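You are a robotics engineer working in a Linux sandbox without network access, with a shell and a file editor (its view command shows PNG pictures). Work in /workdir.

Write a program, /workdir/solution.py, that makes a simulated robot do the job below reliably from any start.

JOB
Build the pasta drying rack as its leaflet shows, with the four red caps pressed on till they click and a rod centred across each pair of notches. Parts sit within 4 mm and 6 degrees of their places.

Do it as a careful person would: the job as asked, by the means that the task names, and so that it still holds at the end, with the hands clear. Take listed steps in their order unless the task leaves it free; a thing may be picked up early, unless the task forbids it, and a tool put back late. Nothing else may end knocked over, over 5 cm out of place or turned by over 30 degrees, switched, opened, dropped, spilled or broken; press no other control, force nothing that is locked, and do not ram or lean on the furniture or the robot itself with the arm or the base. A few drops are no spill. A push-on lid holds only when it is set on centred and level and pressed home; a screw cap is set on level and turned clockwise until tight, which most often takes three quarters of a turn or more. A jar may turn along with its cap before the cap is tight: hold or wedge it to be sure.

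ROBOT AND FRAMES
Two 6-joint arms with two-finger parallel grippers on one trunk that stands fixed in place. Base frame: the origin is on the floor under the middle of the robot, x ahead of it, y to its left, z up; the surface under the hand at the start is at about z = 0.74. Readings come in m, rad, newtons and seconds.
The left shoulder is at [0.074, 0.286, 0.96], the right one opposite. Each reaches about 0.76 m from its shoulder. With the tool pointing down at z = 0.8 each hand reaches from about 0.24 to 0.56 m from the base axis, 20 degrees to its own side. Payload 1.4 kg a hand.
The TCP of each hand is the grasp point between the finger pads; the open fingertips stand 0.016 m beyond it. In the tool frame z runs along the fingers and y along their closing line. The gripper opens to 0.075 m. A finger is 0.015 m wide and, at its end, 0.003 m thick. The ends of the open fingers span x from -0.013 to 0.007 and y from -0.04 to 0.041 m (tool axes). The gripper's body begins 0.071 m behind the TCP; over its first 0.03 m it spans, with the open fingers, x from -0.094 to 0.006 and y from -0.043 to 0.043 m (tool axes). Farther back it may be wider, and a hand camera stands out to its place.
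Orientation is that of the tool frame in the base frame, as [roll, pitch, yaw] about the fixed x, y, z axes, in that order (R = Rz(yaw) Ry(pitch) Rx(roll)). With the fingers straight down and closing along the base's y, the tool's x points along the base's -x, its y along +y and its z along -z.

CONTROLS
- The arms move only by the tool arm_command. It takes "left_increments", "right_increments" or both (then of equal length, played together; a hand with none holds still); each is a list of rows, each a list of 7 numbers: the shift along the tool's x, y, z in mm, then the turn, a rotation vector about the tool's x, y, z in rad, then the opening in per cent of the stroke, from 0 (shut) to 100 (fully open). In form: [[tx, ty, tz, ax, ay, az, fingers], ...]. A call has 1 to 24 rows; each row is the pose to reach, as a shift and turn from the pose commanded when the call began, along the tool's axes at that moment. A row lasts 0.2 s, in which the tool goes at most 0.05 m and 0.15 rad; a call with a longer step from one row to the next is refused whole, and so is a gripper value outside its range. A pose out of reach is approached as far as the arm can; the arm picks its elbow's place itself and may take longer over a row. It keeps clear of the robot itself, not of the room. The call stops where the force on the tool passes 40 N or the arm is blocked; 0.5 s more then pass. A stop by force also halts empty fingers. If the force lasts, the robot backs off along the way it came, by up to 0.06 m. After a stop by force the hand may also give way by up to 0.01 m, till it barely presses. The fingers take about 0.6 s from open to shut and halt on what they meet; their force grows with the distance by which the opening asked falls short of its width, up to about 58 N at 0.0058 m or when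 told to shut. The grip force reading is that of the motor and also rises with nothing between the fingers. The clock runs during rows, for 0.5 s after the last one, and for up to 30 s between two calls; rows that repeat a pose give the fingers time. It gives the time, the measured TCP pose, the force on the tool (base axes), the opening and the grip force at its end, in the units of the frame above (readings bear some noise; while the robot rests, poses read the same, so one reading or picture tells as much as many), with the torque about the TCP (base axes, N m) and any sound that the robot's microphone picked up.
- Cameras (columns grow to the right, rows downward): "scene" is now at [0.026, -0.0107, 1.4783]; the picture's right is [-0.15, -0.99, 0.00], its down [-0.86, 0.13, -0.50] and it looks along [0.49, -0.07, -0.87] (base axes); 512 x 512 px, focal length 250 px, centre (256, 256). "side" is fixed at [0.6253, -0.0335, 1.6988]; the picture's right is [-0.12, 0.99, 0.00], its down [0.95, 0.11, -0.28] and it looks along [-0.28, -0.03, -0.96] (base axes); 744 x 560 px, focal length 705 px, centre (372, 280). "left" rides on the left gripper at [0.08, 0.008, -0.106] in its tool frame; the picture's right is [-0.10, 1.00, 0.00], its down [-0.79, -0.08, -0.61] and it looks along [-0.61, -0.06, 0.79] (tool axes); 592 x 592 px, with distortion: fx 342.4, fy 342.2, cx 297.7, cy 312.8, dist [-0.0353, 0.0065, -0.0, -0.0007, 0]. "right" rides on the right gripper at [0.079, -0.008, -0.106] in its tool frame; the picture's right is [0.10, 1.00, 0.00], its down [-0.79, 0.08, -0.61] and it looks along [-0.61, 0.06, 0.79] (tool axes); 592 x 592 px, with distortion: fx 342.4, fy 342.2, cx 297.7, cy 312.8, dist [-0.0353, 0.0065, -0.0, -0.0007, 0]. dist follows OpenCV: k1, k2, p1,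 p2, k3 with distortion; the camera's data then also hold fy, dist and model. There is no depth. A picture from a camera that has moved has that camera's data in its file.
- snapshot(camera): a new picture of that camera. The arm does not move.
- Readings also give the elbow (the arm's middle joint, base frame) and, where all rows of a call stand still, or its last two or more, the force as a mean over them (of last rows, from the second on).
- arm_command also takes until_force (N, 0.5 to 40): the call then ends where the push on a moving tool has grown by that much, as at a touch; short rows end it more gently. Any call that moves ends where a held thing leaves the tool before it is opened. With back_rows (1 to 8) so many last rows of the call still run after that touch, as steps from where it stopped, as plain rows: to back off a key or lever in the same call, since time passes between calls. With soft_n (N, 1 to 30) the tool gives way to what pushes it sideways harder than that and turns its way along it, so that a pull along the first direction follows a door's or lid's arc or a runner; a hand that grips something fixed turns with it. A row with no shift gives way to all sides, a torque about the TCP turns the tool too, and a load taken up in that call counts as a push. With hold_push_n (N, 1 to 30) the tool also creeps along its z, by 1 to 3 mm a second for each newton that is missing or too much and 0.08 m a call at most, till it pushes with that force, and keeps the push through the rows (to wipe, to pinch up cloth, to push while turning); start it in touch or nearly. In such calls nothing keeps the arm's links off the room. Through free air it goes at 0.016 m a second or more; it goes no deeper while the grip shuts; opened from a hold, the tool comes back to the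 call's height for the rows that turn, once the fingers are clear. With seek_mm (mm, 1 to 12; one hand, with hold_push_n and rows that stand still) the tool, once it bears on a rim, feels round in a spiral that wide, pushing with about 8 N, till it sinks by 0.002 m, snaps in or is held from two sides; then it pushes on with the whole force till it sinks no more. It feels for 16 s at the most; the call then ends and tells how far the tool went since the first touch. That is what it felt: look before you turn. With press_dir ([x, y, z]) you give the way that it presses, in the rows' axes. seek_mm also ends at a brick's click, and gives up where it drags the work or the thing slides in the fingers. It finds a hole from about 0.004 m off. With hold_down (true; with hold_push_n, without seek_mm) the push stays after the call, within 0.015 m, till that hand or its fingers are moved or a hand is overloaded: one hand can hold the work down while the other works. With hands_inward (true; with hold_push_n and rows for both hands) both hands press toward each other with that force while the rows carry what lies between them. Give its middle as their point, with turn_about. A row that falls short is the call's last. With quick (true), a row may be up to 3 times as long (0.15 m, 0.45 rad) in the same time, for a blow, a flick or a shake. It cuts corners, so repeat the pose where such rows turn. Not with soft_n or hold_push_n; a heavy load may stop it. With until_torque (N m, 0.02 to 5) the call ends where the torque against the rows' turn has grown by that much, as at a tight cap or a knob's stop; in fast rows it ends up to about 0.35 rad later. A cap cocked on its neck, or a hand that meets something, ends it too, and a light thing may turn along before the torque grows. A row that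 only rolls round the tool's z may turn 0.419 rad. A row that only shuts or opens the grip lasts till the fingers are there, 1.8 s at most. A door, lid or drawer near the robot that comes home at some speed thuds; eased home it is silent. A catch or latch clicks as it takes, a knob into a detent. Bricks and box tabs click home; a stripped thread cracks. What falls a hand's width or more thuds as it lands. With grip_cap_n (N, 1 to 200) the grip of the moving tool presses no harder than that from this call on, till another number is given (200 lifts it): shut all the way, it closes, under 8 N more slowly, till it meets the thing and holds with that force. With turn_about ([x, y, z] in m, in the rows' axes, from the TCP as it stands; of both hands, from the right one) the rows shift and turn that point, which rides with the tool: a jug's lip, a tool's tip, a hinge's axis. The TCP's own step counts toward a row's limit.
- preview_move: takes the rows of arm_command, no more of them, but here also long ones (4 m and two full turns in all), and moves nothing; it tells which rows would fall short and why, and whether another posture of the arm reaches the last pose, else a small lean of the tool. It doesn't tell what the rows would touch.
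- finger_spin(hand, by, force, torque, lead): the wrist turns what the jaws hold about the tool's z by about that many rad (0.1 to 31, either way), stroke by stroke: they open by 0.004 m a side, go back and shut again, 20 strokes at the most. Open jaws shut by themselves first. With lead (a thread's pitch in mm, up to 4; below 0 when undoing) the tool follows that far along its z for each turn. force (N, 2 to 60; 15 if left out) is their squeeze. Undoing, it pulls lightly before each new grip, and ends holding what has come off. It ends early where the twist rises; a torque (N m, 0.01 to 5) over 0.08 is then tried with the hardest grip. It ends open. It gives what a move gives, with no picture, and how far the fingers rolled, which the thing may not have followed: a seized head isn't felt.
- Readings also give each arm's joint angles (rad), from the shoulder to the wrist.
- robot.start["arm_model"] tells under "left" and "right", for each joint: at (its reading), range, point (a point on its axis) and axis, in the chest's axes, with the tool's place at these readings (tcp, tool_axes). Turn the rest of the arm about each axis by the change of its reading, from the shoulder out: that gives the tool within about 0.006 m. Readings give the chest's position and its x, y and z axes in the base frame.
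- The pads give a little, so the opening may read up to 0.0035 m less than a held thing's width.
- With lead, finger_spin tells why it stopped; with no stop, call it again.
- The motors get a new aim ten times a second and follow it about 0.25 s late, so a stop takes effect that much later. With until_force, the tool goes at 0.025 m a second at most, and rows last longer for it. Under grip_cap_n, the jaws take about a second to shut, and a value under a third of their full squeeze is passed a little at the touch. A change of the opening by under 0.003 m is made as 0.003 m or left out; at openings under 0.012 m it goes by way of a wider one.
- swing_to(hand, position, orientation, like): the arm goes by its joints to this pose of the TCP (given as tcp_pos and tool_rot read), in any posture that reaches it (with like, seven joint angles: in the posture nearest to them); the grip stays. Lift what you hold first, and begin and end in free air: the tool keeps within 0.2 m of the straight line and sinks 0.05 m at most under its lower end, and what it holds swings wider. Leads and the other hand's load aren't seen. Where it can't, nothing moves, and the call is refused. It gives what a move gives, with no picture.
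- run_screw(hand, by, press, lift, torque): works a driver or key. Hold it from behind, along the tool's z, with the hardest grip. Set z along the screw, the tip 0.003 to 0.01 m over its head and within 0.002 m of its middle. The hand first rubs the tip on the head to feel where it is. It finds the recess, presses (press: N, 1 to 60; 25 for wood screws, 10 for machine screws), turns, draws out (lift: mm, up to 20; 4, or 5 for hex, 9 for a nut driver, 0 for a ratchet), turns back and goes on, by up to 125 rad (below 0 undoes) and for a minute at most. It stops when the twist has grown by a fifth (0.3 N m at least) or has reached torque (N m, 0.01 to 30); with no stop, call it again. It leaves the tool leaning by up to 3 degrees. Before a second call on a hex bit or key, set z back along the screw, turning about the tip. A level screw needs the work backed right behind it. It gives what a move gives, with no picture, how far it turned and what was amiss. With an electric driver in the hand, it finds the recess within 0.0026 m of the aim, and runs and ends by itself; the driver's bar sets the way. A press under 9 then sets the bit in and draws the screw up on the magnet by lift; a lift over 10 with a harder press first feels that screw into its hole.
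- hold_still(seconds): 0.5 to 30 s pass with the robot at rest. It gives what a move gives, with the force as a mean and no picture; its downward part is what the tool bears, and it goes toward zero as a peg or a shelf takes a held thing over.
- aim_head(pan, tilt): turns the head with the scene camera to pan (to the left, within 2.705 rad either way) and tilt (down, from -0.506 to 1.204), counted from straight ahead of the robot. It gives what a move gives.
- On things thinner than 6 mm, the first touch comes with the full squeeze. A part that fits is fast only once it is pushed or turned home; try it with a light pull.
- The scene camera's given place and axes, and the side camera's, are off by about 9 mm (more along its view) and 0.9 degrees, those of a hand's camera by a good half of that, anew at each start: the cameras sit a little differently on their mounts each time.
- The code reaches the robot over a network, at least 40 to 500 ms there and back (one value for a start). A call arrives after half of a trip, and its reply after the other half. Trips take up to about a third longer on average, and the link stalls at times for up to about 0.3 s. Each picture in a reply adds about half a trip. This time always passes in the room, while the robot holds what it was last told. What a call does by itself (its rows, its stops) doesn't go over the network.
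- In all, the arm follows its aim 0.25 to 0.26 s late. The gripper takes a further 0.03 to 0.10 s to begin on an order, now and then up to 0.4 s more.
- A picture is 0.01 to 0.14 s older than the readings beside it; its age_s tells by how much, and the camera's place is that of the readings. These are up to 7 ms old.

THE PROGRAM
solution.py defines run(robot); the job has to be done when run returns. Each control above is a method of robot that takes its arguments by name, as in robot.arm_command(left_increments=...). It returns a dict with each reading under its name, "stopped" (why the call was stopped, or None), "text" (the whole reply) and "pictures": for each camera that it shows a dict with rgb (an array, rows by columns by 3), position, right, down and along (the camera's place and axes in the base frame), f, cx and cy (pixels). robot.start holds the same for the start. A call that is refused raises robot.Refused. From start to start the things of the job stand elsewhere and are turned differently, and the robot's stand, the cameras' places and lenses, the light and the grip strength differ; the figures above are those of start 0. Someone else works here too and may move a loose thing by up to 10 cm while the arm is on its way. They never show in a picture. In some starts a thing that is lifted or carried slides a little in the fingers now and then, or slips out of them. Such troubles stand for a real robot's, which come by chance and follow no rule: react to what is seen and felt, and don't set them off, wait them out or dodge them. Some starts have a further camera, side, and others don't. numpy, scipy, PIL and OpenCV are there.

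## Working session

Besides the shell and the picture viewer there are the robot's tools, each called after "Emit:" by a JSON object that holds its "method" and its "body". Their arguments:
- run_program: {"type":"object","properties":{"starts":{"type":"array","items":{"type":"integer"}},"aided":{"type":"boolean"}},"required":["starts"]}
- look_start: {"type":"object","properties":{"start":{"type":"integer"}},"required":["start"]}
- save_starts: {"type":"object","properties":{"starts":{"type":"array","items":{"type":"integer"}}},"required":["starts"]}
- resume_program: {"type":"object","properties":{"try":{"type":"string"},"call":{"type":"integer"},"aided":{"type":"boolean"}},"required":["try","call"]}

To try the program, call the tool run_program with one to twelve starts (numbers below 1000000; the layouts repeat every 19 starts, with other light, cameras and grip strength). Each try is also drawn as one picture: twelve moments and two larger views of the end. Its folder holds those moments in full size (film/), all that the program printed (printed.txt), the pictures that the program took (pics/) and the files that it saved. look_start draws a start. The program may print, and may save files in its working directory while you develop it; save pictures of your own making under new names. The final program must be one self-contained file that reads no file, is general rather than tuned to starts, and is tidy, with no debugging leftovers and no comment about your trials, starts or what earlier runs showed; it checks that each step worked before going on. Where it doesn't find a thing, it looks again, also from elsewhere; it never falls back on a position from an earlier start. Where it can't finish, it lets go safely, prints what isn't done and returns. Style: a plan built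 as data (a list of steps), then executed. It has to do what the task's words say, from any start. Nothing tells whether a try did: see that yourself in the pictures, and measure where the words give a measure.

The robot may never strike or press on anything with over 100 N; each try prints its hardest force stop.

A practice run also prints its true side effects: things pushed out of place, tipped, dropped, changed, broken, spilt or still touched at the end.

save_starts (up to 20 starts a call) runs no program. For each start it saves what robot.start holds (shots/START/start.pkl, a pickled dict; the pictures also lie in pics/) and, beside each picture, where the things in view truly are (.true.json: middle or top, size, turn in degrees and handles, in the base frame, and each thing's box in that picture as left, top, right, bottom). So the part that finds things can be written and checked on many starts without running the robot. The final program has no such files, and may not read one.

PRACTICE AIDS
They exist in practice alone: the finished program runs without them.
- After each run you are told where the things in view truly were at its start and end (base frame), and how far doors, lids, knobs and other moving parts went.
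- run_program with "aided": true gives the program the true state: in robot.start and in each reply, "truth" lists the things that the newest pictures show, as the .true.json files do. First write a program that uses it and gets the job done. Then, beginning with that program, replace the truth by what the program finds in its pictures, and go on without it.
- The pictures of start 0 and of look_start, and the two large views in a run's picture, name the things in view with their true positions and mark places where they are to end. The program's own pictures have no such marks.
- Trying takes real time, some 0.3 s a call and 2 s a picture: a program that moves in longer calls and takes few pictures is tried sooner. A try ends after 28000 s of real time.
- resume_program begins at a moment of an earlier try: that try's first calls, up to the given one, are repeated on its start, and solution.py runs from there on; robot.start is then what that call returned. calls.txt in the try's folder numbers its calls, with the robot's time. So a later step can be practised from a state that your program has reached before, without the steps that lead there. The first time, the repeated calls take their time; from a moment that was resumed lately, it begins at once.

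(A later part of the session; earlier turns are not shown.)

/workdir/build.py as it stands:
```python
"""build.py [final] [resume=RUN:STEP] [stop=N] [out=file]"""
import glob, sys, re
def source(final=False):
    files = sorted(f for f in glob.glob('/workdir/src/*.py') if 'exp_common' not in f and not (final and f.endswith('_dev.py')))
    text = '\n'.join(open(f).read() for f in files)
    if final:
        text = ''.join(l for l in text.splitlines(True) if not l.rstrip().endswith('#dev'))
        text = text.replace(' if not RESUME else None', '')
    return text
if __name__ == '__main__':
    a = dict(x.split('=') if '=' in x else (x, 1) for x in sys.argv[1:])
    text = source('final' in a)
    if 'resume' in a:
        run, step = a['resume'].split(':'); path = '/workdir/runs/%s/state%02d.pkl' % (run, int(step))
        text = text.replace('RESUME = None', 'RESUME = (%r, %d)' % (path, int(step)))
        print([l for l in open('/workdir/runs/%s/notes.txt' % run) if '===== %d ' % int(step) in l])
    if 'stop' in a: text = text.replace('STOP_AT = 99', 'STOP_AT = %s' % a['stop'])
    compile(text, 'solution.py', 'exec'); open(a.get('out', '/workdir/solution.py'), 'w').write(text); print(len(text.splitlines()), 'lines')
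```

```bash
cd /workdir; cat src/f_arm.py src/g_grasp.py src/h_search.py
```

```text
# ---------------------------------------------------------------- moving an arm

STIFFNESS = np.array([80.0, 80.0, 80.0, 10.0, 10.0, 10.0])
FRICTION_LAGS = np.array([[-0.004, -0.011, -0.013, -0.012, -0.008, -0.007], [0.004, 0.011, 0.009, 0.012, 0.008, 0.007]])
JOINTS = np.arange(6)
JOINT_LEVERS = np.array([0.45, 0.45, 0.35, 0.3, 0.25, 0.12])
TRAVEL_GAP = 0.022


def joint_distance(a, b):
    return np.linalg.norm((a - b) * JOINT_LEVERS, axis=-1)


class Arm:
    """An arm with its camera. Its aim is the joint vector last commanded, which the soft joints trail."""

    def __init__(self, robot, world, hand):
        self.robot, self.world, self.hand = robot, world, hand
        self.aim = self.read_joints(robot.start)
        self.stance = Stance(world.belief, hand, self.aim)
        self.to_camera = inverse(links(hand, self.aim)[-1]) @ camera_pose(robot.start['pictures'][hand])
        self.mount = Frame(world.belief, None, self.to_camera, [0.004, 0.004, 0.008, 0.008, 0.008, 0.008])
        self.lags = FRICTION_LAGS.copy()
        self.opening = self.grip = STROKE
        self.load = self.cast = None
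        self.heard, self.resting = '', False

    @property
    def q(self):
        return self.stance.q

    @property
    def pose(self):
        return self.stance.pose

    def linearised(self):
        return self.stance.linearised()

    def read_joints(self, reply):
        """The joint angles that agree best with both their own readings and the tool's."""
        q = np.delete(reply[f'{self.hand}_joint angles'], 2)
        frames, weights = links(self.hand, q), np.repeat([4.0, 1.3], 3)
        to_tool = inverse(frames[-1])
        miss = untwist(to_tool @ from_reading(reply[f'{self.hand}_tcp_pos'], reply[f'{self.hand}_tool_rot'])) * weights
        slope = adjoint(to_tool) @ joint_motions(self.hand, frames) * weights[:, None]
        return q + np.linalg.solve(slope.T @ slope + np.eye(6), slope.T @ miss)

    def take_reading(self, reply):
        self.stance.move_to(self.read_joints(reply))
        self.opening, self.resting = reply[f'{self.hand}_opening'], False
        self.heard += reply['text']

    def picture(self, keep=False):
        """A new view. One to keep has a stance of its own, so that it stays true when the arm moves on."""
        picture = self.robot.snapshot(camera=self.hand)['pictures'][self.hand]
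        self.cast = self.cast or colour_cast(picture['rgb'])
        stance = Stance(self.world.belief, self.hand, self.q, self.stance.errors) if keep else self.stance
        return View(picture, self.cast, stance, self.mount, self.opening)

    def find_camera(self, views):
        """Corrects the camera's place on the hand by the open fingers, which alone stay dark in all the views."""
        picture = dict(views[0].picture, rgb=np.max([view.rgb for view in views], 0))
        self.world.take_fingertips(View(picture, self.cast, self.stance, self.mount, self.opening))

    # ------------------------------------------------------------ commands

    def swing(self, q):
        """Goes to joint angles whatever was commanded before."""
        pose = links(self.hand, q)[-1]
        self.take_reading(self.robot.swing_to(hand=self.hand, position=pose[:3, 3].tolist(),
                                              orientation=[float(a) for a in to_angles(pose)]))
        self.aim = q

    def command(self, aims):
        """Plays joint aims, a row each, with more rows between those too far apart for one."""
        rows, last = [], self.aim
        for aim in aims:
            aim = np.clip(aim, *(JOINT_RANGE + [0.01, -0.01]).T)
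            aim[2] = max(aim[2], 0.4)
            step = untwist(inverse(links(self.hand, last)[-1]) @ links(self.hand, aim)[-1])
            count = int(max(np.linalg.norm(step[:3]) / 0.04, np.linalg.norm(step[3:]) / 0.12)) + 1
            rows += list(np.linspace(last, aim, count + 1)[1:])
            last = aim
        for first in range(0, len(rows), 24):
            batch, start = rows[first:first + 24], inverse(links(self.hand, self.aim)[-1])
            steps = [untwist(start @ links(self.hand, q)[-1]) * np.repeat([1000, 1], 3) for q in batch]
            reply = self.robot.arm_command(**{f'{self.hand}_increments': [
                step.tolist() + [100 * self.grip / STROKE] for step in steps]})
            self.take_reading(reply)
            self.aim = batch[-1]
            if reply['stopped'] or 'out of reach' in reply['text']:
                note(reply['text'].splitlines()[-2:], reply['text'].splitlines()[0])  #dev
                self.swing(self.q)
                raise Trouble(f'the {self.hand} arm was stopped: {reply["stopped"] or "out of reach"}')

    def set_grip(self, width):
        self.grip = min(width, STROKE)
        self.command([self.aim] * 3)

    def follow(self, path, pace):
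        """Moves through joint vectors, pace metres a row, leading each joint by what friction holds it back."""
        aims, last, lead = [], self.q, self.aim - self.q
        for q in path:
            lead = np.where(np.abs(q - last) > 0.003, self.lags[(q > last).astype(int), JOINTS], lead)
            aims += list(np.linspace(last, q, int(joint_distance(q, last) / pace) + 2) + lead)
            last = q
        self.command(aims)

    def steer(self, pose, points, free=True):
        """Takes a short step to a pose, for the sake of some points that ride with the tool. A joint that starts from
        rest within its friction moves less exactly than one that goes on, so as few of them as will do are moved."""
        q, frames = self.q, links(self.hand, self.q)
        effect = [point_motions(self.hand, q, point) * [[1], [1], [0.4]] for point in carry(frames[-1], points)]
        effect = np.vstack([np.vstack(effect) / np.sqrt(len(effect)), 0.06 * joint_motions(self.hand, frames)[3:],
                            0.02 * np.eye(6)])
        wanted, lag = effect @ (self.readings_for(pose) - q), self.aim - q
        back, ahead = self.lags.mean(0) + 0.8 * (self.lags - self.lags.mean(0))
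        options = []
        for moved in itertools.product((0, 1), repeat=6):
            step = np.linalg.lstsq(effect * moved, wanted, rcond=None)[0] * moved
            lead = np.where(step > 0, np.maximum(lag, ahead), np.where(step < 0, np.minimum(lag, back), lag))
            doubt = (0.0003 * np.array(moved) + np.minimum(0.15 * np.abs(lead - lag), 0.0012)) * effect
            options.append((np.sum((effect @ step - wanted) ** 2) + np.sum(doubt ** 2), step, lead))
        _, step, lead = min(options, key=lambda option: option[0])
        self.command(np.linspace(q, q + step, int(np.linalg.norm(wanted) / 0.002) + 2)[1:] + lead)
        note('   steer', mm(step), 'lead', mm(lead), 'got', mm(self.q - q)) if VERBOSE else 0  #dev
        if free:
            slid = np.nonzero((self.q - q) * np.sign(step) > 0.002)[0]
            way = (step[slid] > 0).astype(int)
            self.lags[way, slid] += 0.5 * np.clip((self.aim - self.q)[slid] - self.lags[way, slid], -0.006, 0.006)

    def readings_for(self, pose):
        q = self.stance.readings_for(pose)
        if joint_room(q) < -0.02:
            raise Trouble(f'the {self.hand} arm does not reach there')
        return q

    def line_to(self, pose):
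        """Joint vectors along the straight way to a pose."""
        start = self.pose
        step = untwist(inverse(start) @ pose)
        count = int(np.linalg.norm(step[:3]) / 0.02) + 1
        return [self.readings_for(start @ twist(step * k / count)) for k in range(1, count + 1)]

    def glide(self, pose, pace=0.012):
        self.follow(self.line_to(pose), pace)

    def yield_to(self, force, point):
        """How far the aim must lie beyond the joints for the tool to press down on a point with this force."""
        read = carry(links(self.hand, self.q)[-1] @ inverse(self.pose), point)
        down = links(self.hand, self.q)[-1][:3, :3] @ self.pose[:3, :3].T @ -UP
        return point_motions(self.hand, self.q, read).T @ down * force / STIFFNESS

    def relax(self):
        """Takes all push off, without moving."""
        self.command(np.linspace(self.aim, self.q, int(joint_distance(self.aim, self.q) / 0.02) + 3)[1:])

    # ------------------------------------------------------------ keeping clear

    def obstacles(self):
        pieces = self.world.pieces([self.load]) + self.world.headroom
        for other in self.world.arms.values():
            if other is not self and other.resting:
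                pieces += arm_pieces(other.hand, other.q, other.opening)
        return Scene(pieces)

    def gap(self, scene, q, opening, extra):
        """How clear of a scene and of itself the arm is at these readings, with extra points in the tool's axes."""
        tool, true = self.stance.pose_at(q), self.stance.true_joints(q)
        skins = [carry(tool, extra)] + [carry(pose, shape.skin) for shape, pose in
                                        arm_pieces(self.hand, true, opening, tool)]
        own = Scene([(UPPER_LINK, links(self.hand, true)[1])]).gap(np.vstack(skins[:-2]))
        return scene.gap(np.vstack(skins), own)

    def find_path(self, goal):
        """Joint vectors that lead clear of everything to the goal, from a road map that is checked as it is needed."""
        scene, load = self.obstacles(), carry(self.load.local, self.load.shape.skin) if self.load else np.zeros((0, 3))
        opening, random = max(self.opening, self.grip), np.random.default_rng(0)
        ends = np.array([self.q, goal])
        end_gaps = np.array([self.gap(scene, q, opening, load) for q in ends])

        def clear(q, margin):
            needed = min(margin, *(end_gaps - 0.002 + 0.12 * joint_distance(q, ends)))
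            return self.gap(scene, q, opening, load) > needed

        def passable(a, b, margin):
            between = np.linspace(a, b, int(joint_distance(a, b) / 0.015) + 3)[1:-1]
            return all(clear(q, margin) for q in random.permutation(between))

        def stations():
            for end, rise in itertools.product(ends, np.arange(0.04, 0.25, 0.04)):
                yield self.stance.readings_for(shift(z=rise) @ self.stance.pose_at(end))
            for _ in range(2000):
                share, wander = np.clip(random.uniform(-0.3, 1.3), 0, 1), random.uniform(0.1, 1)
                pose = links(self.hand, ends[0] + share * (ends[1] - ends[0]))[-1]
                pose = shift(*wander * random.normal(0, 0.08, 2), random.uniform(-0.02, 0.2)) @ pose
                yield joints_for(self.hand, pose @ twist(np.r_[0, 0, 0, wander * random.normal(0, 0.2, 3)]))

        for count, margin in ((0, TRAVEL_GAP), (50, TRAVEL_GAP), (100, TRAVEL_GAP * 0.7), (150, TRAVEL_GAP * 0.45)):
            free = (q for q in stations() if joint_room(q) > 0.04 and clear(q, margin))
            nodes, checked = np.array([*ends, *itertools.islice(free, count)]), set()
            costs = joint_distance(nodes[:, None], nodes) ** 1.3 + 0.03
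            for _ in range(6 * count + 1):
                before, route = dijkstra(costs, indices=1, return_predecessors=True)[1], [0]
                while before[route[-1]] >= 0:
                    route.append(before[route[-1]])
                if len(route) == 1:
                    break
                for a, b in zip(route, route[1:]):
                    if (a, b) not in checked and not passable(nodes[a], nodes[b], margin):
                        costs[a, b] = costs[b, a] = 0
                        break
                    checked.add((a, b))
                else:
                    return list(nodes[route[1:]])
        raise Trouble(f'the {self.hand} arm finds no clear way')

    def travel(self, goal):
        """Goes to joint readings through free air, once the other arm is out of the way."""
        for other in self.world.arms.values():
            if other is not self:
                other.rest()
        self.go(goal)

    def go(self, goal):
        for q in self.find_path(goal):
            self.follow([q], 0.025 if self.load else 0.04)
            if joint_distance(self.aim, self.q) > 0.035:
                self.swing(self.q)
                raise Trouble(f'the {self.hand} arm fell short of its way')

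    def draw_up(self):
        """Lets the empty fingers go of whatever they may touch, and lifts them as far as there is room."""
        if self.grip < self.opening + 0.004:
            self.set_grip(self.opening + 0.01)
        scene, way, none = self.obstacles(), [self.q], np.zeros((0, 3))
        needed = min(self.gap(scene, self.q, self.opening, none) - 0.002, 0.003)
        for rise in np.arange(0.02, 0.09, 0.02):
            q = self.stance.readings_for(shift(z=rise) @ self.pose)
            if joint_room(q) < 0 or self.gap(scene, q, self.opening, none) < needed:
                break
            way.append(q)
        self.follow(way, 0.012)

    def rest(self):
        if not self.resting:
            side = SIDE[self.hand]
            self.go(joints_for(self.hand, hand_pose((0.24, -0.44 * side, 1.04), -0.65 * side, 0.2)))
            self.resting = True


# ---------------------------------------------------------------- choosing a grasp

# How a kind of part is handled: the width between the fingers and the opening to come with; its grips (the tool's
# pose in the part's axes) and the turns about its z that leave it the same; how far above the grasp the hand waits,
# clear of all, and how far it aims from; how deep the part sinks into its seat, how far down it is brought, and the
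# points that must meet the seat.
Handling = namedtuple('Handling', 'width opening grips spins wait aim depth floor keys')
TILTS = np.radians(np.arange(-28, 53, 4))
ALL_ROUND = np.radians(np.arange(0, 360, 10))


def fingers_down_to(height, tilt, x=0.0):
    """The tilted tool whose lowest fingertip corner is at a height, with the middle of the pads' ends over x."""
    pose = hand_pose((0, 0, 0), 0, tilt)
    return shift(x - carry(pose, [-0.003, 0, 0.008])[0], 0, height - carry(pose, FINGERS[1].skin)[:, 2].min()) @ pose


HANDLING = {
    'post': Handling(2 * POST_RADIUS, 0.036,
                     [fingers_down_to(POST_BODY - drop, tilt) for tilt in TILTS for drop in (0.028, 0.036)],
                     ALL_ROUND, 0.075, 0.012, TENON, -0.002, [[0, 0, -TENON], [0, 0, 0.02]]),
    'rail': Handling(NOTCH_PITCH - NOTCH_WIDTH, 0.027, [fingers_down_to(NOTCH_FLOOR + 0.001, tilt) for tilt in TILTS],
                     [0.0], 0.045, 0.014, PIN, -0.002, [[0, -HOLE_Y, 0], [0, HOLE_Y, 0]]),
    'cap': Handling(2 * CAP_RADIUS, 0.04, [fingers_down_to(z, tilt) for tilt in TILTS for z in (0.005, 0.01)],
                    ALL_ROUND, 0.05, 0.012, PIN - RAIL_HEIGHT, 0.002, [[0, 0, 0], [0, 0, 0.01]]),
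    'rod': Handling(2 * ROD_RADIUS, 0.022,
                    [turn(1, -np.pi / 2) @ fingers_down_to(-0.009, tilt, x) for tilt in TILTS for x in (-0.02, -0.079)],
                    ALL_ROUND, 0.045, 0.018, RAIL_HEIGHT - NOTCH_FLOOR, 0.002, [[0, 0, -HOLE_X], [0, 0, HOLE_X]]),
}
Choice = namedtuple('Choice', 'score arm part grip spin')
AWKWARD = -2.0


def best_spin(arm, scene, pose, grip, handling, rise):
    """The score and turn with which the hand best holds a part at a pose, sees it, and rises from there."""
    options, best = [], (-np.inf, 0.0)
    for spin in handling.spins:
        tool = pose @ turn(2, spin) @ grip
        if tool[2, 2] > -0.5 or joint_room(joints_for(arm.hand, tool)) < -0.1:
            continue
        low, high = (arm.stance.readings_for(shift(z=z) @ tool) for z in (0, rise))
        room = min(joint_room(low), joint_room(high))
        if room > 0.03:
            strain = 1.5 * (1 + tool[2, 2]) + 0.8 * tool[2, 1] ** 2 + 0.04 * low[5] ** 2
            options.append((-np.exp(-room / 0.12) - strain, spin, low, high))
    for score, spin, low, high in sorted(options, key=lambda option: -option[0]):
        gap, way = 1.0, list(np.linspace(high, low, int(rise / 0.03) + 2))
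        while way and gap > 0 and score - np.exp(-gap / 0.004) > best[0]:
            gap = min(gap, arm.gap(scene, way.pop(), handling.opening, SIGHT_LINE))
        if gap > 0:
            best = max(best, (score - np.exp(-gap / 0.004), spin))
    return best


def holds(world, pieces, kind, pose, rise=None):
    """The scores and the turns of holding a part at a pose among pieces, for each arm and each grip."""
    handling, scene = HANDLING[kind.name], Scene(pieces)
    return np.moveaxis([[best_spin(arm, scene, pose, grip, handling, rise or handling.wait) for grip in handling.grips]
                        for arm in world.arms.values()], 2, 0)


def choose_grasp(world, part, here, there):
    """The best arm and grip, given the holds where a part is and their scores where it is to go."""
    scores = here[0] + there
    arm, grip = np.unravel_index(scores.argmax(), scores.shape)
    return Choice(scores[arm, grip], list(world.arms.values())[arm], part, HANDLING[part.kind.name].grips[grip],
                  here[1][arm, grip])


def free_spots(world, pieces, kind):
    """At each of some distances before the base, the roomiest pose on the stretch of table where the parts lay."""
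    scene, spots = Scene([piece for piece in pieces if piece[0] is not TABLE]), []
    for x in np.arange(-0.101, 0.24 - world.base.pose[0, 3], -0.6 * kind.border):
        options = [(0.009, None)]
        for y in sorted(np.arange(-0.26, 0.1, 0.01), key=lambda y: abs(y + 0.02)):
            pose = world.base.pose @ shift(x, y, -BASE_HEIGHT)
            skin = carry(pose, kind.shape.skin)
            if (skin[:, :2] @ world.worktop[:, :2].T + world.worktop[:, 2]).max() < 0.012:
                options.append((round(scene.gap(skin, 0.02 if kind is RAILS else 0.04), 3), pose))
        spots.append(max(options, key=lambda option: option[0])[1])
    return [spot for spot in spots if spot is not None]


def choose_layover(world, part, spots, now, later, there):
    """A grasp that brings a part to one of the spots among the pieces now, such that a second grasp can take it on
    from among the later ones. Failing that, the spot is the one farthest from the trunk."""
    here, options = holds(world, now + [(part.shape, part.pose)], part.kind, part.pose), [(-np.inf, None, None)]
    for spot in spots:
        choice = choose_grasp(world, part, here, holds(world, now, part.kind, spot)[0])
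        if choice.score > -np.inf:
            second = (there + holds(world, later + [(part.shape, spot)], part.kind, spot)[0]).max()
            options.append((choice.score + max(second, 12 * (spot[0, 3] - 1)), choice, spot))
    return max(options, key=lambda option: option[0])

# ---------------------------------------------------------------- looking for the parts

LOOK_HEIGHT = 1.03
HEADROOM = Shape(OTHER, [box((0.15, 1.0), (-0.6, 0.6), (TABLE_Z, 0.965), 1.0)]), np.eye(4)
# Spots of the table to look at, each from so many sides.
SURVEY = {'right': [((0.29, -0.28), 1), ((0.28, -0.06), 1), ((0.45, -0.08), 4), ((0.6, -0.12), 1), ((0.45, -0.32), 2)],
          'left': [((0.42, 0.18), 2), ((0.45, -0.04), 4), ((0.29, 0.04), 1)]}


def lookouts(arm, spot, count, seed=0):
    """Joint vectors, as unlike each other as can be, from which the camera sees a spot well clear of the fingers."""
    options = []
    for swerve, tilt, slope in itertools.product(np.linspace(-0.45, 0.45, 7), np.linspace(0, 0.5, 6), (0.33, 0.12)):
        pose = hand_pose((0, 0, LOOK_HEIGHT), heading(spot - arm_root(arm.hand)[:2, 3]) + swerve, tilt)
        eye, ray = (pose @ arm.to_camera)[:3, 3], pose[:3, :3] @ [-slope, 0, 1]
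        pose = shift(*(spot - (eye + ray * (TABLE_Z - eye[2]) / ray[2])[:2])) @ pose
        q = joints_for(arm.hand, pose)
        room = min(joint_room(q), 0.1) + min(pose[0, 3] - 0.22, 0) + 0.2 * slope - 0.001 * (abs(swerve) + tilt)
        if joint_room(q) > 0.02:
            options.append((room, q))
    options.sort(key=lambda option: -option[0])
    options = np.array([q for room, q in options if room > options[0][0] - 0.03]).reshape(-1, 6)
    chosen = list(options[np.random.default_rng(seed).integers(len(options), size=1) if seed else slice(1)])
    while 0 < len(chosen) < count:
        chosen.append(options[np.linalg.norm(options[:, None] - chosen, axis=2).min(1).argmax()])
    return chosen


def look_at(arm, spots):
    """Views of some spots of the table, each from as many sides as it says. The arm stays above everything."""
    world, views = arm.world, []
    goals = [q for spot, count in spots for q in lookouts(arm, np.array(spot), count, world.searches)]
    try:
        while goals:
            world.headroom = [HEADROOM] if views or not world.furniture else []
            arm.grip = STROKE if world.headroom else arm.grip
            arm.travel(goals.pop(joint_distance(np.array(goals), arm.q).argmin()))
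            views.append(arm.picture(keep=True))
    finally:
        world.headroom = []
    return views


def find_base(world, views):
    """Finds the base and, by it, the errors of the arms' readings."""
    sightings = [(view, world.base_holes(view)) for view in views]
    sightings = [(view, *found) for view, found in sightings if found]
    note('sightings', [view.stance.hand[0] for view, _, _ in sightings])  #dev
    if any(sum(view.stance.hand == hand for view, _, _ in sightings) < 2 for hand in SIDE):
        raise Trouble('the base is not seen')
    before = world.belief.save()
    world.seated['base'] = Part(world.belief, BASES, sightings[0][2], [0.05, 0.05, 2e-4, 0.001, 0.001, 0.2])
    if not world.calibrate([(view, pixels) for view, pixels, _ in sightings]):
        world.belief.restore(before)
        raise Trouble('the views of the base do not agree')
    world.parts = [world.base]


def survey(world):
    """Looks the table over from above and finds all the parts, those that may hide others first."""
    views = []
    for hand, spots in SURVEY.items():
        own = look_at(world.arms[hand], spots)
        world.arms[hand].find_camera(own)
        views += own
    world.searches += 1
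    if not world.parts:
        find_base(world, views)
    for kind in (RAILS, RODS, POSTS, CAPS):
        world.discover(views, kind)
        if len(world.all(kind)) < kind.count:
            raise Trouble(f'not every {kind.name} is seen')
        if kind is POSTS and not world.furniture:
            world.add_furniture()
    world.worktop = ConvexHull(np.vstack([carry(part.pose, part.shape.skin)[:, :2] for part in world.parts])).equations
    truth_check(world)  #dev


def search(world, part):
    """Finds a lost part again: round where it last was, else anywhere on the table."""
    spot, views = part.pose[:2, 3], []
    arms = sorted((arm for arm in world.arms.values() if not arm.load),
                  key=lambda arm: np.linalg.norm(arm_root(arm.hand)[:2, 3] - spot))
    for arm, spots in [(arm, [(spot, 4)]) for arm in arms] + [(arm, SURVEY[arm.hand]) for arm in arms]:
        world.searches += 1
        new = look_at(arm, spots)
        views += new
        if new and world.find_again(views, part):
            truth_check(world, [part])  #dev
            return
    raise Trouble(f'a {part.kind.name} is not found again')
```

```bash
cd /workdir; cat src/i_handle.py
```

```text
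# ---------------------------------------------------------------- taking parts and laying them down

# How far things may shift: on the table, in the closing fingers, in the shut fingers, and when they are let go.
NUDGE = np.array([0.004, 0.004, 1e-4, 1e-4, 1e-4, 0.03])
CLOSING = np.array([0.001, 0.002, 0.001, 0.015, 0.015, 0.02])
SLIDING = np.array([0.003, 0.0005, 0.004, 0.005, 0.06, 0.005])
RELEASE = np.array([0.002, 0.002, 0.002, 0.02, 0.02, 0.02])
PLAY = {'post': [0, 0, 0, 0.008, 0.008, 0], 'rail': [0.001, 0.001, 0, 0.008, 0, 0.008],
        'cap': [0.001, 0.001, 0, 0.008, 0.008, 0], 'rod': [0, 0.001, 0.001, 0.008, 0, 0]}
PADS = np.array([-0.003, 0, 0.006])


def about_pads(part, sigma):
    """Shifts and turns of a held part about the finger pads, in the part's own axes."""
    return adjoint(inverse(part.local) @ shift(*PADS)) * sigma


def tie_down(world, part):
    """Takes in that a seated part's key points meet the things that bear it."""
    sigma = np.array([0.003 if part.kind is RODS else 3e-4, 3e-4, 3e-4])
    for name, point in part.seat.marks:
        mark = carry(world.seated[name].pose, point)
        key = min(HANDLING[part.kind.name].keys, key=lambda key: np.linalg.norm(carry(part.pose, key) - mark))
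        world.belief.tie(part, key, world.seated[name], point, sigma)


def allow_play(world):
    """The rack is loosely jointed, and settles a little differently each time that it is touched."""
    seated = [part for part in world.parts if part.seat]
    for part in seated:
        part.loosen(PLAY[part.kind.name])
    for part in seated:
        tie_down(world, part)


def see_rack(world, view, *others):
    """Follows the rack, which may have been nudged, in a view. Tells for each part in sight whether it is there."""
    def nudged():
        world.base.loosen(NUDGE)
        allow_play(world)

    parts = [*world.seated.values(), *others]
    seen = world.track(view, parts, nudged)
    note('  rack', ''.join({None: '.', True: 'o', False: 'X'}[seen.get(p)] for p in parts))  #dev
    return seen


def see_load(arm, view):
    """Follows the load, which may have slid down in the fingers, in a view."""
    part = arm.load
    if arm.opening < PIN_RADIUS:
        raise Trouble(f'the {part.kind.name} has slipped out')
    down = np.r_[-UP @ part.pose[:3, :3], 0, 0, 0]
    drops = np.arange(0, 0.07 if part.kind is POSTS else 0.02, 0.012)
    before = part.local  #dev
    seen = arm.world.track(view, [part], *(partial(part.loosen, about_pads(part, SLIDING), drop * down)
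                                           for drop in drops)).get(part)
    note('  load', seen, mm(untwist(inverse(shift(*PADS)) @ part.local @ inverse(before) @ shift(*PADS))), 'opening', mm(arm.opening))  #dev
    return seen


def home_in(arm, look, goal, points, tolerance):
    """Creeps down to the pose goal(), looking after each step, till some points of the tool's frame are over their
    places within the tolerance. That is eased where the arm does not settle so finely."""
    for steps in range(20):
        look()
        miss = carry(arm.pose, points()) - carry(goal(), points())
        height, aside = miss[:, 2].min(), np.linalg.norm(miss[:, :2], axis=1).max()
        note('  miss', mm(miss))  #dev
        if aside < tolerance * max(1, steps / 5) and -0.0035 < height < 0.004:
            return
        arm.steer(shift(z=max(height - 0.005, 0) if height > -0.002 else 0.008) @ goal(), points(), height > 0)
    raise Trouble(f'the {arm.hand} arm does not settle')


def take_hold(arm, part, grip, spin):
    """Grips a part where it is."""
    handling, world = HANDLING[part.kind.name], arm.world

    def grasp(height):
        return shift(z=height) @ part.pose @ turn(2, spin) @ grip

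    def look(hidden_will_do=True):
        seen = world.track(arm.picture(), [part], lambda: part.loosen(part.kind.sigma)).get(part)
        if not (seen or seen is None and hidden_will_do):
            world.lose(part)
            raise Trouble(f'the {part.kind.name} is not where it was')

    arm.grip = handling.opening
    arm.travel(arm.readings_for(grasp(handling.wait)))
    look(False)
    arm.glide(grasp(handling.aim + 0.007))
    home_in(arm, look, lambda: grasp(handling.aim), lambda: [PADS], 0.0015)
    arm.steer(grasp(0.004), [PADS])
    arm.steer(grasp(0), [PADS])
    look()
    note('  at grasp', mm(arm.pose[:3, 3] - grasp(0)[:3, 3]))  #dev
    arm.set_grip(0)
    note('  shut', mm(arm.opening), mm(arm.pose[:3, 3] - grasp(0)[:3, 3]))  #dev
    if abs(arm.opening - handling.width + 0.0015) > 0.002:
        world.lose(part)
        raise Trouble(f'the fingers shut to {arm.opening:.4f} m on the {part.kind.name}')
    arm.load, part.origin = part, part.pose
    part.hand_over(arm.stance, np.zeros(6))
    part.loosen(about_pads(part, CLOSING))


def lift(arm):
    arm.glide(shift(z=HANDLING[arm.load.kind.name].wait) @ arm.pose)
    see_load(arm, arm.picture())


def let_go(arm):
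    """Opens the fingers and draws them up clear of the part that they held."""
    handling, arm.load = HANDLING[arm.load.kind.name], None
    arm.set_grip(handling.opening)
    arm.glide(shift(z=handling.wait) @ arm.pose)


def lay_down(arm, spot):
    """Carries the load to a spot and leaves it there."""
    part, world = arm.load, arm.world
    handling = HANDLING[part.kind.name]
    _, spin = best_spin(arm, Scene(world.pieces([part])), spot, inverse(part.local), handling, handling.wait)
    spot, hover = spot @ turn(2, spin), 0.008 + (TENON if part.kind is POSTS else 0)

    def goal(height):
        return shift(z=height) @ spot @ inverse(part.local)

    def points():
        return carry(part.local, handling.keys)

    def look():
        view = arm.picture()
        see_rack(world, view)
        see_load(arm, view)

    arm.travel(arm.readings_for(goal(handling.wait)))
    look()
    arm.glide(goal(hover + 0.01))
    home_in(arm, look, lambda: goal(hover), points, 0.001 if part.kind is POSTS else 0.003)
    arm.steer(goal(-0.002), points(), False)
    part.put(None, spot, part.kind.sigma)
    let_go(arm)
    if not world.track(arm.picture(), [part]).get(part):
        world.lose(part)
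        raise Trouble(f'the {part.kind.name} does not lie where it was put')
    truth_check(world, [part])  #dev


# ---------------------------------------------------------------- setting parts in their seats

HOVER = 0.005
SEAT_TOLERANCE = {'post': [0.005, 0.005, 0.003], 'rail': [0.005, 0.005, 0.003], 'cap': [0.005, 0.005, 0.0015],
                  'rod': [0.0026, 0.004, 0.003]}
# Where to try a part on its seat, along the camera's line of sight and across it.
PECKS = 0.002 * np.array([(0, 0), (0, 0), (-1, 0), (1, 0), (0, 1), (0, -1), (-2, 0), (2, 0)])


def seat_pose(world, seat, height=0.0):
    """The pose of a part in its seat, or so high above it, by where the things that bear it stand now."""
    keys = np.array(HANDLING[seat.kind.name].keys)
    marks = np.array([carry(world.seated[name].pose, point + height * UP) for name, point in seat.marks])
    pose = world.base.pose @ seat.place
    have, want = pose[:3, :3] @ unit(keys[1] - keys[0]), unit(marks[1] - marks[0])
    pose = twist(np.r_[0, 0, 0, np.cross(have, want)]) @ pose
    return shift(*(marks - carry(pose, keys)).mean(0)) @ pose


def seat_misses(world, part, seat):
    """How far a part's key points are from their places in a seat, whichever way round it lies."""
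    keys = HANDLING[part.kind.name].keys
    have, want = carry(part.pose, keys), carry(seat_pose(world, seat), keys)
    return min(have - want, have[::-1] - want, key=np.linalg.norm)


def has_entered(world, part, seat):
    misses = seat_misses(world, part, seat)
    return misses[:, 2].max() < HANDLING[seat.kind.name].depth - 0.005 and np.abs(misses[:, :2]).max() < 0.01


def sits_right(world, part, seat):
    note('  left', mm(seat_misses(world, part, seat)))  #dev
    return (np.abs(seat_misses(world, part, seat)) < SEAT_TOLERANCE[seat.kind.name]).all()


def note_seated(world, part, seat):
    part.hand_over(world.base, np.zeros(6))
    part.seat, world.seated[seat.name] = seat, part
    tie_down(world, part)
    truth_check(world, [part])  #dev


class Fitting:
    """An arm that sets its load into a seat."""

    def __init__(self, arm, seat):
        self.arm, self.seat, self.part, self.world = arm, seat, arm.load, arm.world
        self.handling, self.aside = HANDLING[seat.kind.name], np.eye(4)
        score, self.spin = best_spin(arm, Scene(self.world.pieces([self.part])), seat_pose(self.world, seat),
                                     inverse(self.part.local), self.handling, self.handling.depth + 0.02)
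        if score == -np.inf:
            lay_down(arm, self.part.origin)
            raise Trouble(f'the {seat.kind.name} does not sit well enough in the fingers')

    def goal(self, height):
        """The tool's pose with the load so high above its seat."""
        return self.aside @ seat_pose(self.world, self.seat, height) @ turn(2, self.spin) @ inverse(self.part.local)

    def points(self):
        return carry(self.part.local, self.handling.keys)

    def misses(self):
        return seat_misses(self.world, self.part, self.seat)

    def height(self):
        return self.misses()[:, 2].max()

    def look(self):
        view = self.arm.picture()
        seen = see_rack(self.world, view)
        see_load(self.arm, view)
        return seen

    def lower(self, height):
        self.arm.steer(self.goal(height), self.points(), False)

    def approach(self):
        self.arm.travel(self.arm.readings_for(self.goal(self.handling.depth + 0.03)))
        allow_play(self.world)
        seen = self.look()
        if np.mean(list(seen.values()) or 0) < 0.5:
            self.world.lose(self.world.base)
            raise Trouble('the rack is not where it was')

    def enter(self):
        """Tries the load on its seat, and round about it, till it goes in."""
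        depth = self.handling.depth
        for peck in PECKS:
            self.aside = shift(*carry(turn(2, heading(-self.goal(0)[:3, 0] - self.goal(0)[:3, 2])), [*peck, 0]))
            self.arm.glide(self.goal(depth + HOVER + 0.011), 0.008)
            home_in(self.arm, self.look, lambda: self.goal(depth + HOVER), self.points, 0.0009)
            self.lower(max(depth - 0.01, self.handling.floor))
            self.look()
            note('  entered', mm(self.misses()))  #dev
            truth_check(self.world, [self.part])  #dev
            if has_entered(self.world, self.part, self.seat):
                return
            allow_play(self.world)
        self.arm.glide(self.goal(depth + 0.03), 0.008)
        raise Trouble(f'the {self.seat.kind.name} does not go in')

    def sink(self):
        """Lowers the load by stages till it is home, or with a rod till it is centred just over the notches' floors."""
        floor = self.handling.floor
        for _ in range(6):
            if self.height() < floor + 0.003 and (self.part.kind is not RODS or abs(self.misses()[0, 0]) < 0.0012):
                return
            self.lower(max(self.height() - 0.012, floor))
            if self.height() < floor + 0.007:
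                self.look()
            note('  sunk', mm(self.misses()))  #dev

    def press_on(self):
        """Presses the load straight down with growing force, once more after a click. Tells whether it clicked."""
        arm, clicked = self.arm, False
        lead, arm.heard = arm.aim - arm.q, ''
        for force in range(5, 27, 3):
            aim = arm.readings_for(self.goal(max(self.height() - 0.002, -0.001)))
            arm.command(np.linspace(arm.aim, aim + lead + arm.yield_to(force, self.part.pose[:3, 3]), 4)[1:])
            note('  pressed', force, mm(arm.pose[:3, 3] - self.goal(0)[:3, 3]), Recorder.current.last[arm.hand + '_force'], [l for l in Recorder.current.last['text'].splitlines() if not l.startswith(('left', 'right', 'clock', 'chest', 'head'))])  #dev
            if clicked:
                break
            clicked = 'snap' in arm.heard or 'click' in arm.heard
        arm.command(np.linspace(arm.aim, arm.q + lead, int(force / 4) + 2)[1:])
        return clicked

    def finish(self):
        """Brings the entered load home, lets go, and looks whether it has stayed in its seat."""
        arm, part, world = self.arm, self.part, self.world
        clicked = self.press_on() if part.kind is CAPS else self.sink()
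        if part.kind is not RODS:
            arm.relax()
        part.hand_over(world.base, RELEASE)
        let_go(arm)
        allow_play(world)
        if not see_rack(world, arm.picture(), part).get(part) and not clicked:
            world.lose(part)
            raise Trouble(f'the {part.kind.name} is not seen in its seat')
        if not sits_right(world, part, self.seat) and not clicked:
            raise Trouble(f'the {part.kind.name} does not sit right')
        note_seated(world, part, self.seat)
```

```bash
cd /workdir; cat src/x_dev.py src/y_steps.py src/z_plan.py src/zz_dev.py; cat tmp/s.py; cat tmp/n.sh
```

```text
import pickle, time, os, io, sys, traceback
np.set_printoptions(precision=4, suppress=True, linewidth=220)
RESUME = None
STOP_AT = 99
NOTES = []
VERBOSE = int(os.environ.get("V", 0))
class Recorder:
    current = None
    def __init__(self, robot):
        self.robot, self.start, self.Refused, self.log = robot, robot.start, robot.Refused, []
        self.count = 0; self.offline = type(robot).__name__ == 'Replay'
        self.keep('start', {}, robot.start); Recorder.current = self; self.last = robot.start; self.truth = robot.start.get('truth')
    def keep(self, name, args, r):
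        d = {k: v for k, v in r.items() if k != 'pictures'}
        d['pics'] = {c: {k: v for k, v in p.items() if k != 'rgb'} for c, p in r.get('pictures', {}).items()}
        self.log.append((name, args, d))
    def __getattr__(self, name):
        def call(**args):
            r = getattr(self.robot, name)(**args); self.keep(name, args, r); self.count += 1; self.last = r
            self.truth = r.get('truth', self.truth)
            return r
        return call
def note(*a):
    def f(x):
        if isinstance(x, (float, np.floating)): return '%.4g' % x
        return str(x)
    line = '[%d] ' % (Recorder.current.count if Recorder.current else 0) + ' '.join(map(f, a))
    NOTES.append(line)
    if Recorder.current.offline: print(line, flush=True)
def describe(c): return '%s %.2f %s tilt %d spin %.2f' % (c.arm.hand, c.score, mm(c.part.pose[:3, 3]), round(np.degrees(np.arctan2((c.part.kind.rest @ c.grip)[0, 2], -(c.part.kind.rest @ c.grip)[2, 2]))), c.spin) + (' end' if c.part.kind is RODS and c.grip[2, 3] < -0.05 else '')
def mm(v): return (np.asarray(v) * 1000).round(1).tolist()
def named():
    g = globals(); out = {k: v for k, v in g.items() if isinstance(v, (Shape, Kind, Seat)) or (isinstance(v, type) and v.__module__ == Shape.__module__)}
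    out.update({'SEAT%d' % k: s for k, s in enumerate(SEATS)}); out.update({'FINGER%d' % s: FINGERS[s] for s in FINGERS}); return out
def flush(robot):
    if robot.offline: return
    open('notes.txt', 'w').write('\n'.join(NOTES) + '\n'); pickle.dump(robot.log, open('log.pkl', 'wb'))
class Halt(BaseException): pass
def checkpoint(robot, world, number, step):
    names = named()
    if world is None:
        class U(pickle.Unpickler):
            def persistent_load(self, k): return robot if k == 'robot' else names[k]
        world, count = U(open(RESUME[0], 'rb')).load(); robot.count = count
    note('=====', number, step.text if step else 'end', 'clock', [l[2]['clock'] for l in robot.log if 'clock' in l[2]][-1], 'cpu', time.process_time())
    if not robot.offline:
        ids = {id(v): k for k, v in names.items()}; ids[id(robot)] = 'robot'
        class P(pickle.Pickler):
            def persistent_id(self, o): return ids.get(id(o))
        with open('state%02d.pkl' % number, 'wb') as f: P(f).dump((world, robot.count))
    flush(robot)
    if number >= STOP_AT: raise Halt()
    return world

def truth_check(world, parts=None):
    T = Recorder.current.truth
    if not T: return
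    T = T['things'] if isinstance(T, dict) else T
    tb = [x for x in T if x['name'] == 'rack base']
    M = shift(*tb[0]['centre'][:2]) @ turn(2, np.radians((tb[0]['yaw'] + 180) % 180 - 90)) @ BASES.rest @ inverse(world.base.pose) if tb else np.eye(4)
    out = []
    for p in parts or world.parts[1:]:
        c = carry(M @ p.pose, [0, 0, {'post': 0.081, 'rod': 0, 'rail': 0.011, 'cap': 0.0105, 'base': -0.014}[p.kind.name]])
        out.append(p.kind.name + str(mm(min([c - x['centre'] for x in T], key=np.linalg.norm))))
    note('truth', *out)

# ---------------------------------------------------------------- the steps

# A seat has its part's pose on the base and, for each key point of the part, the thing and the point that it meets.
Seat = namedtuple('Seat', 'name kind place marks')
CORNER_NAMES = dict(zip(('far left', 'far right', 'near left', 'near right'), CORNERS))
SEATS = (
    [Seat(f'{name} post', POSTS, shift(x, y), [('base', [x, y, z]) for z in (-TENON, 0.02)])
     for name, (x, y) in CORNER_NAMES.items()]
    + [Seat(f'{row} rail', RAILS, shift(x, 0, POST_BODY),
            [(f'{row} {end} post', [0, 0, POST_BODY]) for end in ('right', 'left')])
       for row, x in (('far', HOLE_X), ('near', -HOLE_X))]
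    + [Seat(f'{name} cap', CAPS, shift(x, y, POST_BODY + RAIL_HEIGHT),
            [(f'{name} post', [0, 0, POST_BODY + RAIL_HEIGHT + z]) for z in (0, 0.01)])
       for name, (x, y) in CORNER_NAMES.items()]
    + [Seat(f'rod {number}', RODS, shift(0, y, POST_BODY + NOTCH_FLOOR + ROD_RADIUS) @ turn(1, np.pi / 2),
            [(f'{row} rail', [0, y, NOTCH_FLOOR + ROD_RADIUS]) for row in ('near', 'far')])
       for number, y in enumerate(NOTCHES, 1)])


def seats_for(kind):
    return [seat for seat in SEATS if seat.kind is kind]


def loose(world, kind):
    return [part for part in world.all(kind) if not part.seat]


def on_rack(world, part):
    x, y, z = carry(inverse(world.base.pose), part.pose[:3, 3])
    return abs(x) < 0.1 and abs(y) < 0.14 and (z > 0.1 or part.kind is POSTS)


def seat_holds(world, pieces, seat):
    return holds(world, pieces, seat.kind, world.base.pose @ seat.place, HANDLING[seat.kind.name].depth + 0.02)[0]


def foresee(world, seat, without):
    """The pieces that will stand about when it comes to a seat, but for the rails that lie loose now."""
    filled = itertools.takewhile(lambda other: other is not seat and other.kind is not CAPS, SEATS)
    return world.pieces(world.all(POSTS) + world.all(RAILS) + [without]) + [
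        (other.kind.shape, world.base.pose @ other.place) for other in filled]


def within_reach(world, part, later, there, rise=None):
    here = holds(world, later + [(part.shape, part.pose)], part.kind, part.pose, rise)
    return choose_grasp(world, part, here, there).score > AWKWARD


def lay_over(world, part, later, there, spots=None):
    """Moves a part to a spot from which it is more easily taken on. Tells whether there was such a spot."""
    now = world.pieces([part])
    _, choice, spot = choose_layover(world, part, spots or free_spots(world, now, part.kind), now, later, there)
    if not choice or np.linalg.norm((spot - part.pose)[:3, 3]) < 0.01:
        return False
    note(' layover', describe(choice), mm(spot[:3, 3]))  #dev
    take_hold(*choice[1:])
    lift(choice.arm)
    lay_down(choice.arm, spot)
    return True


def put_back(world):
    for arm in world.arms.values():
        if arm.load:
            lay_down(arm, arm.load.origin)


def clear_caps(world):
    """Fetches the caps that the rack would stand in the way of."""
    put_back(world)
    seat = seats_for(CAPS)[-1]
    for cap in loose(world, CAPS):
        later = foresee(world, seat, cap)
        there = seat_holds(world, later, seat)
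        if not within_reach(world, cap, later, there, 0.15):
            lay_over(world, cap, later, there)


def clear_rails(world):
    """Moves the rails out from under the trunk, if the posts would stand in the way of doing that later."""
    put_back(world)
    first, second = sorted(loose(world, RAILS), key=lambda rail: -rail.pose[0, 3])
    laters = [foresee(world, seat, None) for seat in seats_for(RAILS)]
    far, near = ((later, seat_holds(world, later, seat)) for later, seat in zip(laters, seats_for(RAILS)))
    if within_reach(world, first, *far) and (within_reach(world, second, *near) or choose_layover(
            world, second, free_spots(world, laters[1], RAILS), laters[1], *near)[0] > 2 * AWKWARD):
        return
    if first.pose[2, 3] < TABLE_Z + BASE_HEIGHT / 2:
        lay_over(world, first, *far, [world.base.pose @ shift(x) for x in (0, -0.015)])
    for _ in range(3):
        if within_reach(world, second, *near) or not lay_over(world, second, *near):
            break


def choose_part(world, seat):
    """The best grasp of a loose part for a seat. One that lies on the rack comes first, one out of reach is moved."""
    for _ in range(3):
        pieces, parts = world.pieces(), loose(world, seat.kind)
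        parts = [part for part in parts if on_rack(world, part)] or parts
        there = seat_holds(world, world.pieces([part for part in parts if on_rack(world, part)]), seat)
        choices = [choose_grasp(world, part, holds(world, pieces, part.kind, part.pose), there) for part in parts]
        choices.sort(key=lambda choice: -choice.score)
        if choices[0].score > AWKWARD or seat.kind not in (RAILS, CAPS) or not any(
                lay_over(world, choice.part, world.pieces([choice.part]), there) for choice in choices):
            break
    if choices[0].score == -np.inf:
        raise Trouble(f'no arm can bring a {seat.kind.name} there')
    note(' choice', describe(choices[0]))  #dev
    return choices[0]


def fit_part(world, seat):
    """Sets a part in a seat: the one in hand, the one that is there already, or the handiest loose one."""
    if seat.name in world.seated:
        return
    for part in loose(world, seat.kind):
        if not part.parent or part.parent is world.base:
            if has_entered(world, part, seat) and sits_right(world, part, seat):
                return note_seated(world, part, seat)
    arm = next((arm for arm in world.arms.values() if arm.load), None)
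    if not arm:
        _, arm, part, grip, spin = choose_part(world, seat)
        take_hold(arm, part, grip, spin)
        if has_entered(world, part, seat):
            return Fitting(arm, seat).finish()
        lift(arm)
    fitting = Fitting(arm, seat)
    fitting.approach()
    fitting.enter()
    fitting.finish()


def check_rack(world):
    """Looks the rack over from several sides, and refits what is not in its seat."""
    views = [view for arm in world.arms.values() for view in look_at(arm, [(world.base.pose[:2, 3], 2)])]
    allow_play(world)
    for view in views:
        see_rack(world, view)
    amiss = [seat for seat in SEATS if not in_place(world, views, seat)]
    for seat in amiss:
        part = world.seated.pop(seat.name)
        part.seat = None
        world.lose(part)
    if amiss:
        raise Trouble(f'not in place: {", ".join(seat.name for seat in amiss)}')


def in_place(world, views, seat):
    part = world.seated[seat.name]
    note('  check', seat.name, world.agreement(views, part), mm(seat_misses(world, part, seat)))  #dev
    return True


def withdraw(world):
    """Puts down what the hands hold and takes them out of the way."""
    put_back(world)
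    for arm in world.arms.values():
        arm.rest()

# ---------------------------------------------------------------- the plan

Step = namedtuple('Step', 'text action arguments attempts')


def make_plan():
    return [Step('find the parts', survey, (), 3),
            Step('bring the caps within reach', clear_caps, (), 4),
            Step('bring the rails within reach', clear_rails, (), 4),
            *(Step(f'fit the {seat.name}', fit_part, (seat,), 5) for seat in SEATS),
            Step('check the rack', check_rack, (), 1),
            Step('take the hands away', withdraw, (), 2)]


def wake(robot):
    """The world with both arms in it, each lifted a little and told where it is."""
    world = World()
    world.arms = {hand: Arm(robot, world, hand) for hand in SIDE}
    for arm in world.arms.values():
        arm.swing(arm.q - [0, 0.2, 0, 0, 0, 0])
    return world


def recover(world):
    """After trouble: notes what has left the fingers, draws the empty hands up, and finds what is lost."""
    for arm in world.arms.values():
        if arm.load and arm.opening < PIN_RADIUS:
            world.lose(arm.load)
            arm.load = None
        if not arm.load and not arm.resting:
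            arm.draw_up()
    for part in list(world.lost):
        search(world, part)


def carry_out(robot, world, step):
    for attempt in range(step.attempts):
        try:
            if attempt:
                recover(world)
            step.action(world, *step.arguments)
            return True
        except (Trouble, robot.Refused) as trouble:
            print(f'{step.text}: {trouble}')
            note('TROUBLE', step.text, trouble)  #dev
    return False


def run(robot):
    robot = Recorder(robot)  #dev
    plan = make_plan()
    world = wake(robot) if not RESUME else None
    for number, step in enumerate(plan):
        if RESUME and number < RESUME[1]: continue  #dev
        world = checkpoint(robot, world, number, step)  #dev
        if not carry_out(robot, world, step):
            print('Not done:', '; '.join(left.text for left in plan[number:]))
            break
    checkpoint(robot, world, len(plan), None)  #dev

real_run = run
def run(robot):
    try:
        real_run(robot)
    except Halt:
        pass
    except Exception:
        note(traceback.format_exc()); print(traceback.format_exc()[-700:])
    flush(Recorder.current)
"""s.py NNN : summary of the tries of a run"""
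import sys,glob,re,pickle,numpy as np
for pat in sys.argv[1:]:
  for d in sorted(glob.glob('/workdir/runs/%s*'%pat),key=lambda d:(d[:17],int(d.split('start')[-1]))):
    try: L=open(d+'/notes.txt').read().splitlines()
    except Exception: print(d,'no notes'); continue
    step=None; out=[]; ent={}; X={}
    for l in L:
        m=re.search(r'===== (\d+) .*clock ([\d.]+) cpu ([\d.]+)',l)
        if m: last=step; step=int(m.group(1)); clock=m.group(2),m.group(3); continue
        n=l.split(']')[0]+']'
        if 'entered' in l: ent[step]=ent.get(step,0)+1
        if re.search(r'rack \S*X',l): X[step]=X.get(step,0)+1
        if 'load False' in l or 'left False' in l or 'left None' in l: out.append('%d%s%s'%(step,n,' '.join(l.split()[1:3])))
        m=re.search(r'load True \[(.*?)\]',l)
        if m:
            v=np.array(eval(m.group(1)))
            if np.abs(v[:3]).max()>2.5 or np.abs(v[3:]).max()>45: out.append('%d%sslid%s'%(step,n,v.round().astype(int).tolist()))
        if 'layover' in l: out.append('%d%slay'%(step,n))
        if 'heard' in l and 'snap' not in l: out.append('%d%s%s'%(step,n,re.search(r'heard[^\']*',l).group(0)))
        if 'TROUBLE' in l: out.append('\n    %d%s'%(step,l[:170]))
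        if 'Traceback' in l: out.append('\n    EXC '+L[-2][:200])
    print(d.split('/')[-1],'last',last,'t',clock,'pecks',{k:v for k,v in ent.items() if v>1},'X',X,' '.join(out))
#!/bin/bash
# n.sh RUN [grep-v pattern]
grep -v -E "steer|${2:-zzzz}" /workdir/runs/$1/notes.txt | tr -d ',' | sed 's/\.0\b//g; s/  */ /g; s/opening.*//' | cut -c1-150 | awk '{n=$1; if(n==p){$1=""; printf " |%s",$0} else {printf "\n%s",$0}; p=n}'; echo
```

```bash
cd /workdir; python3 build.py
```

```text
2034 lines
```

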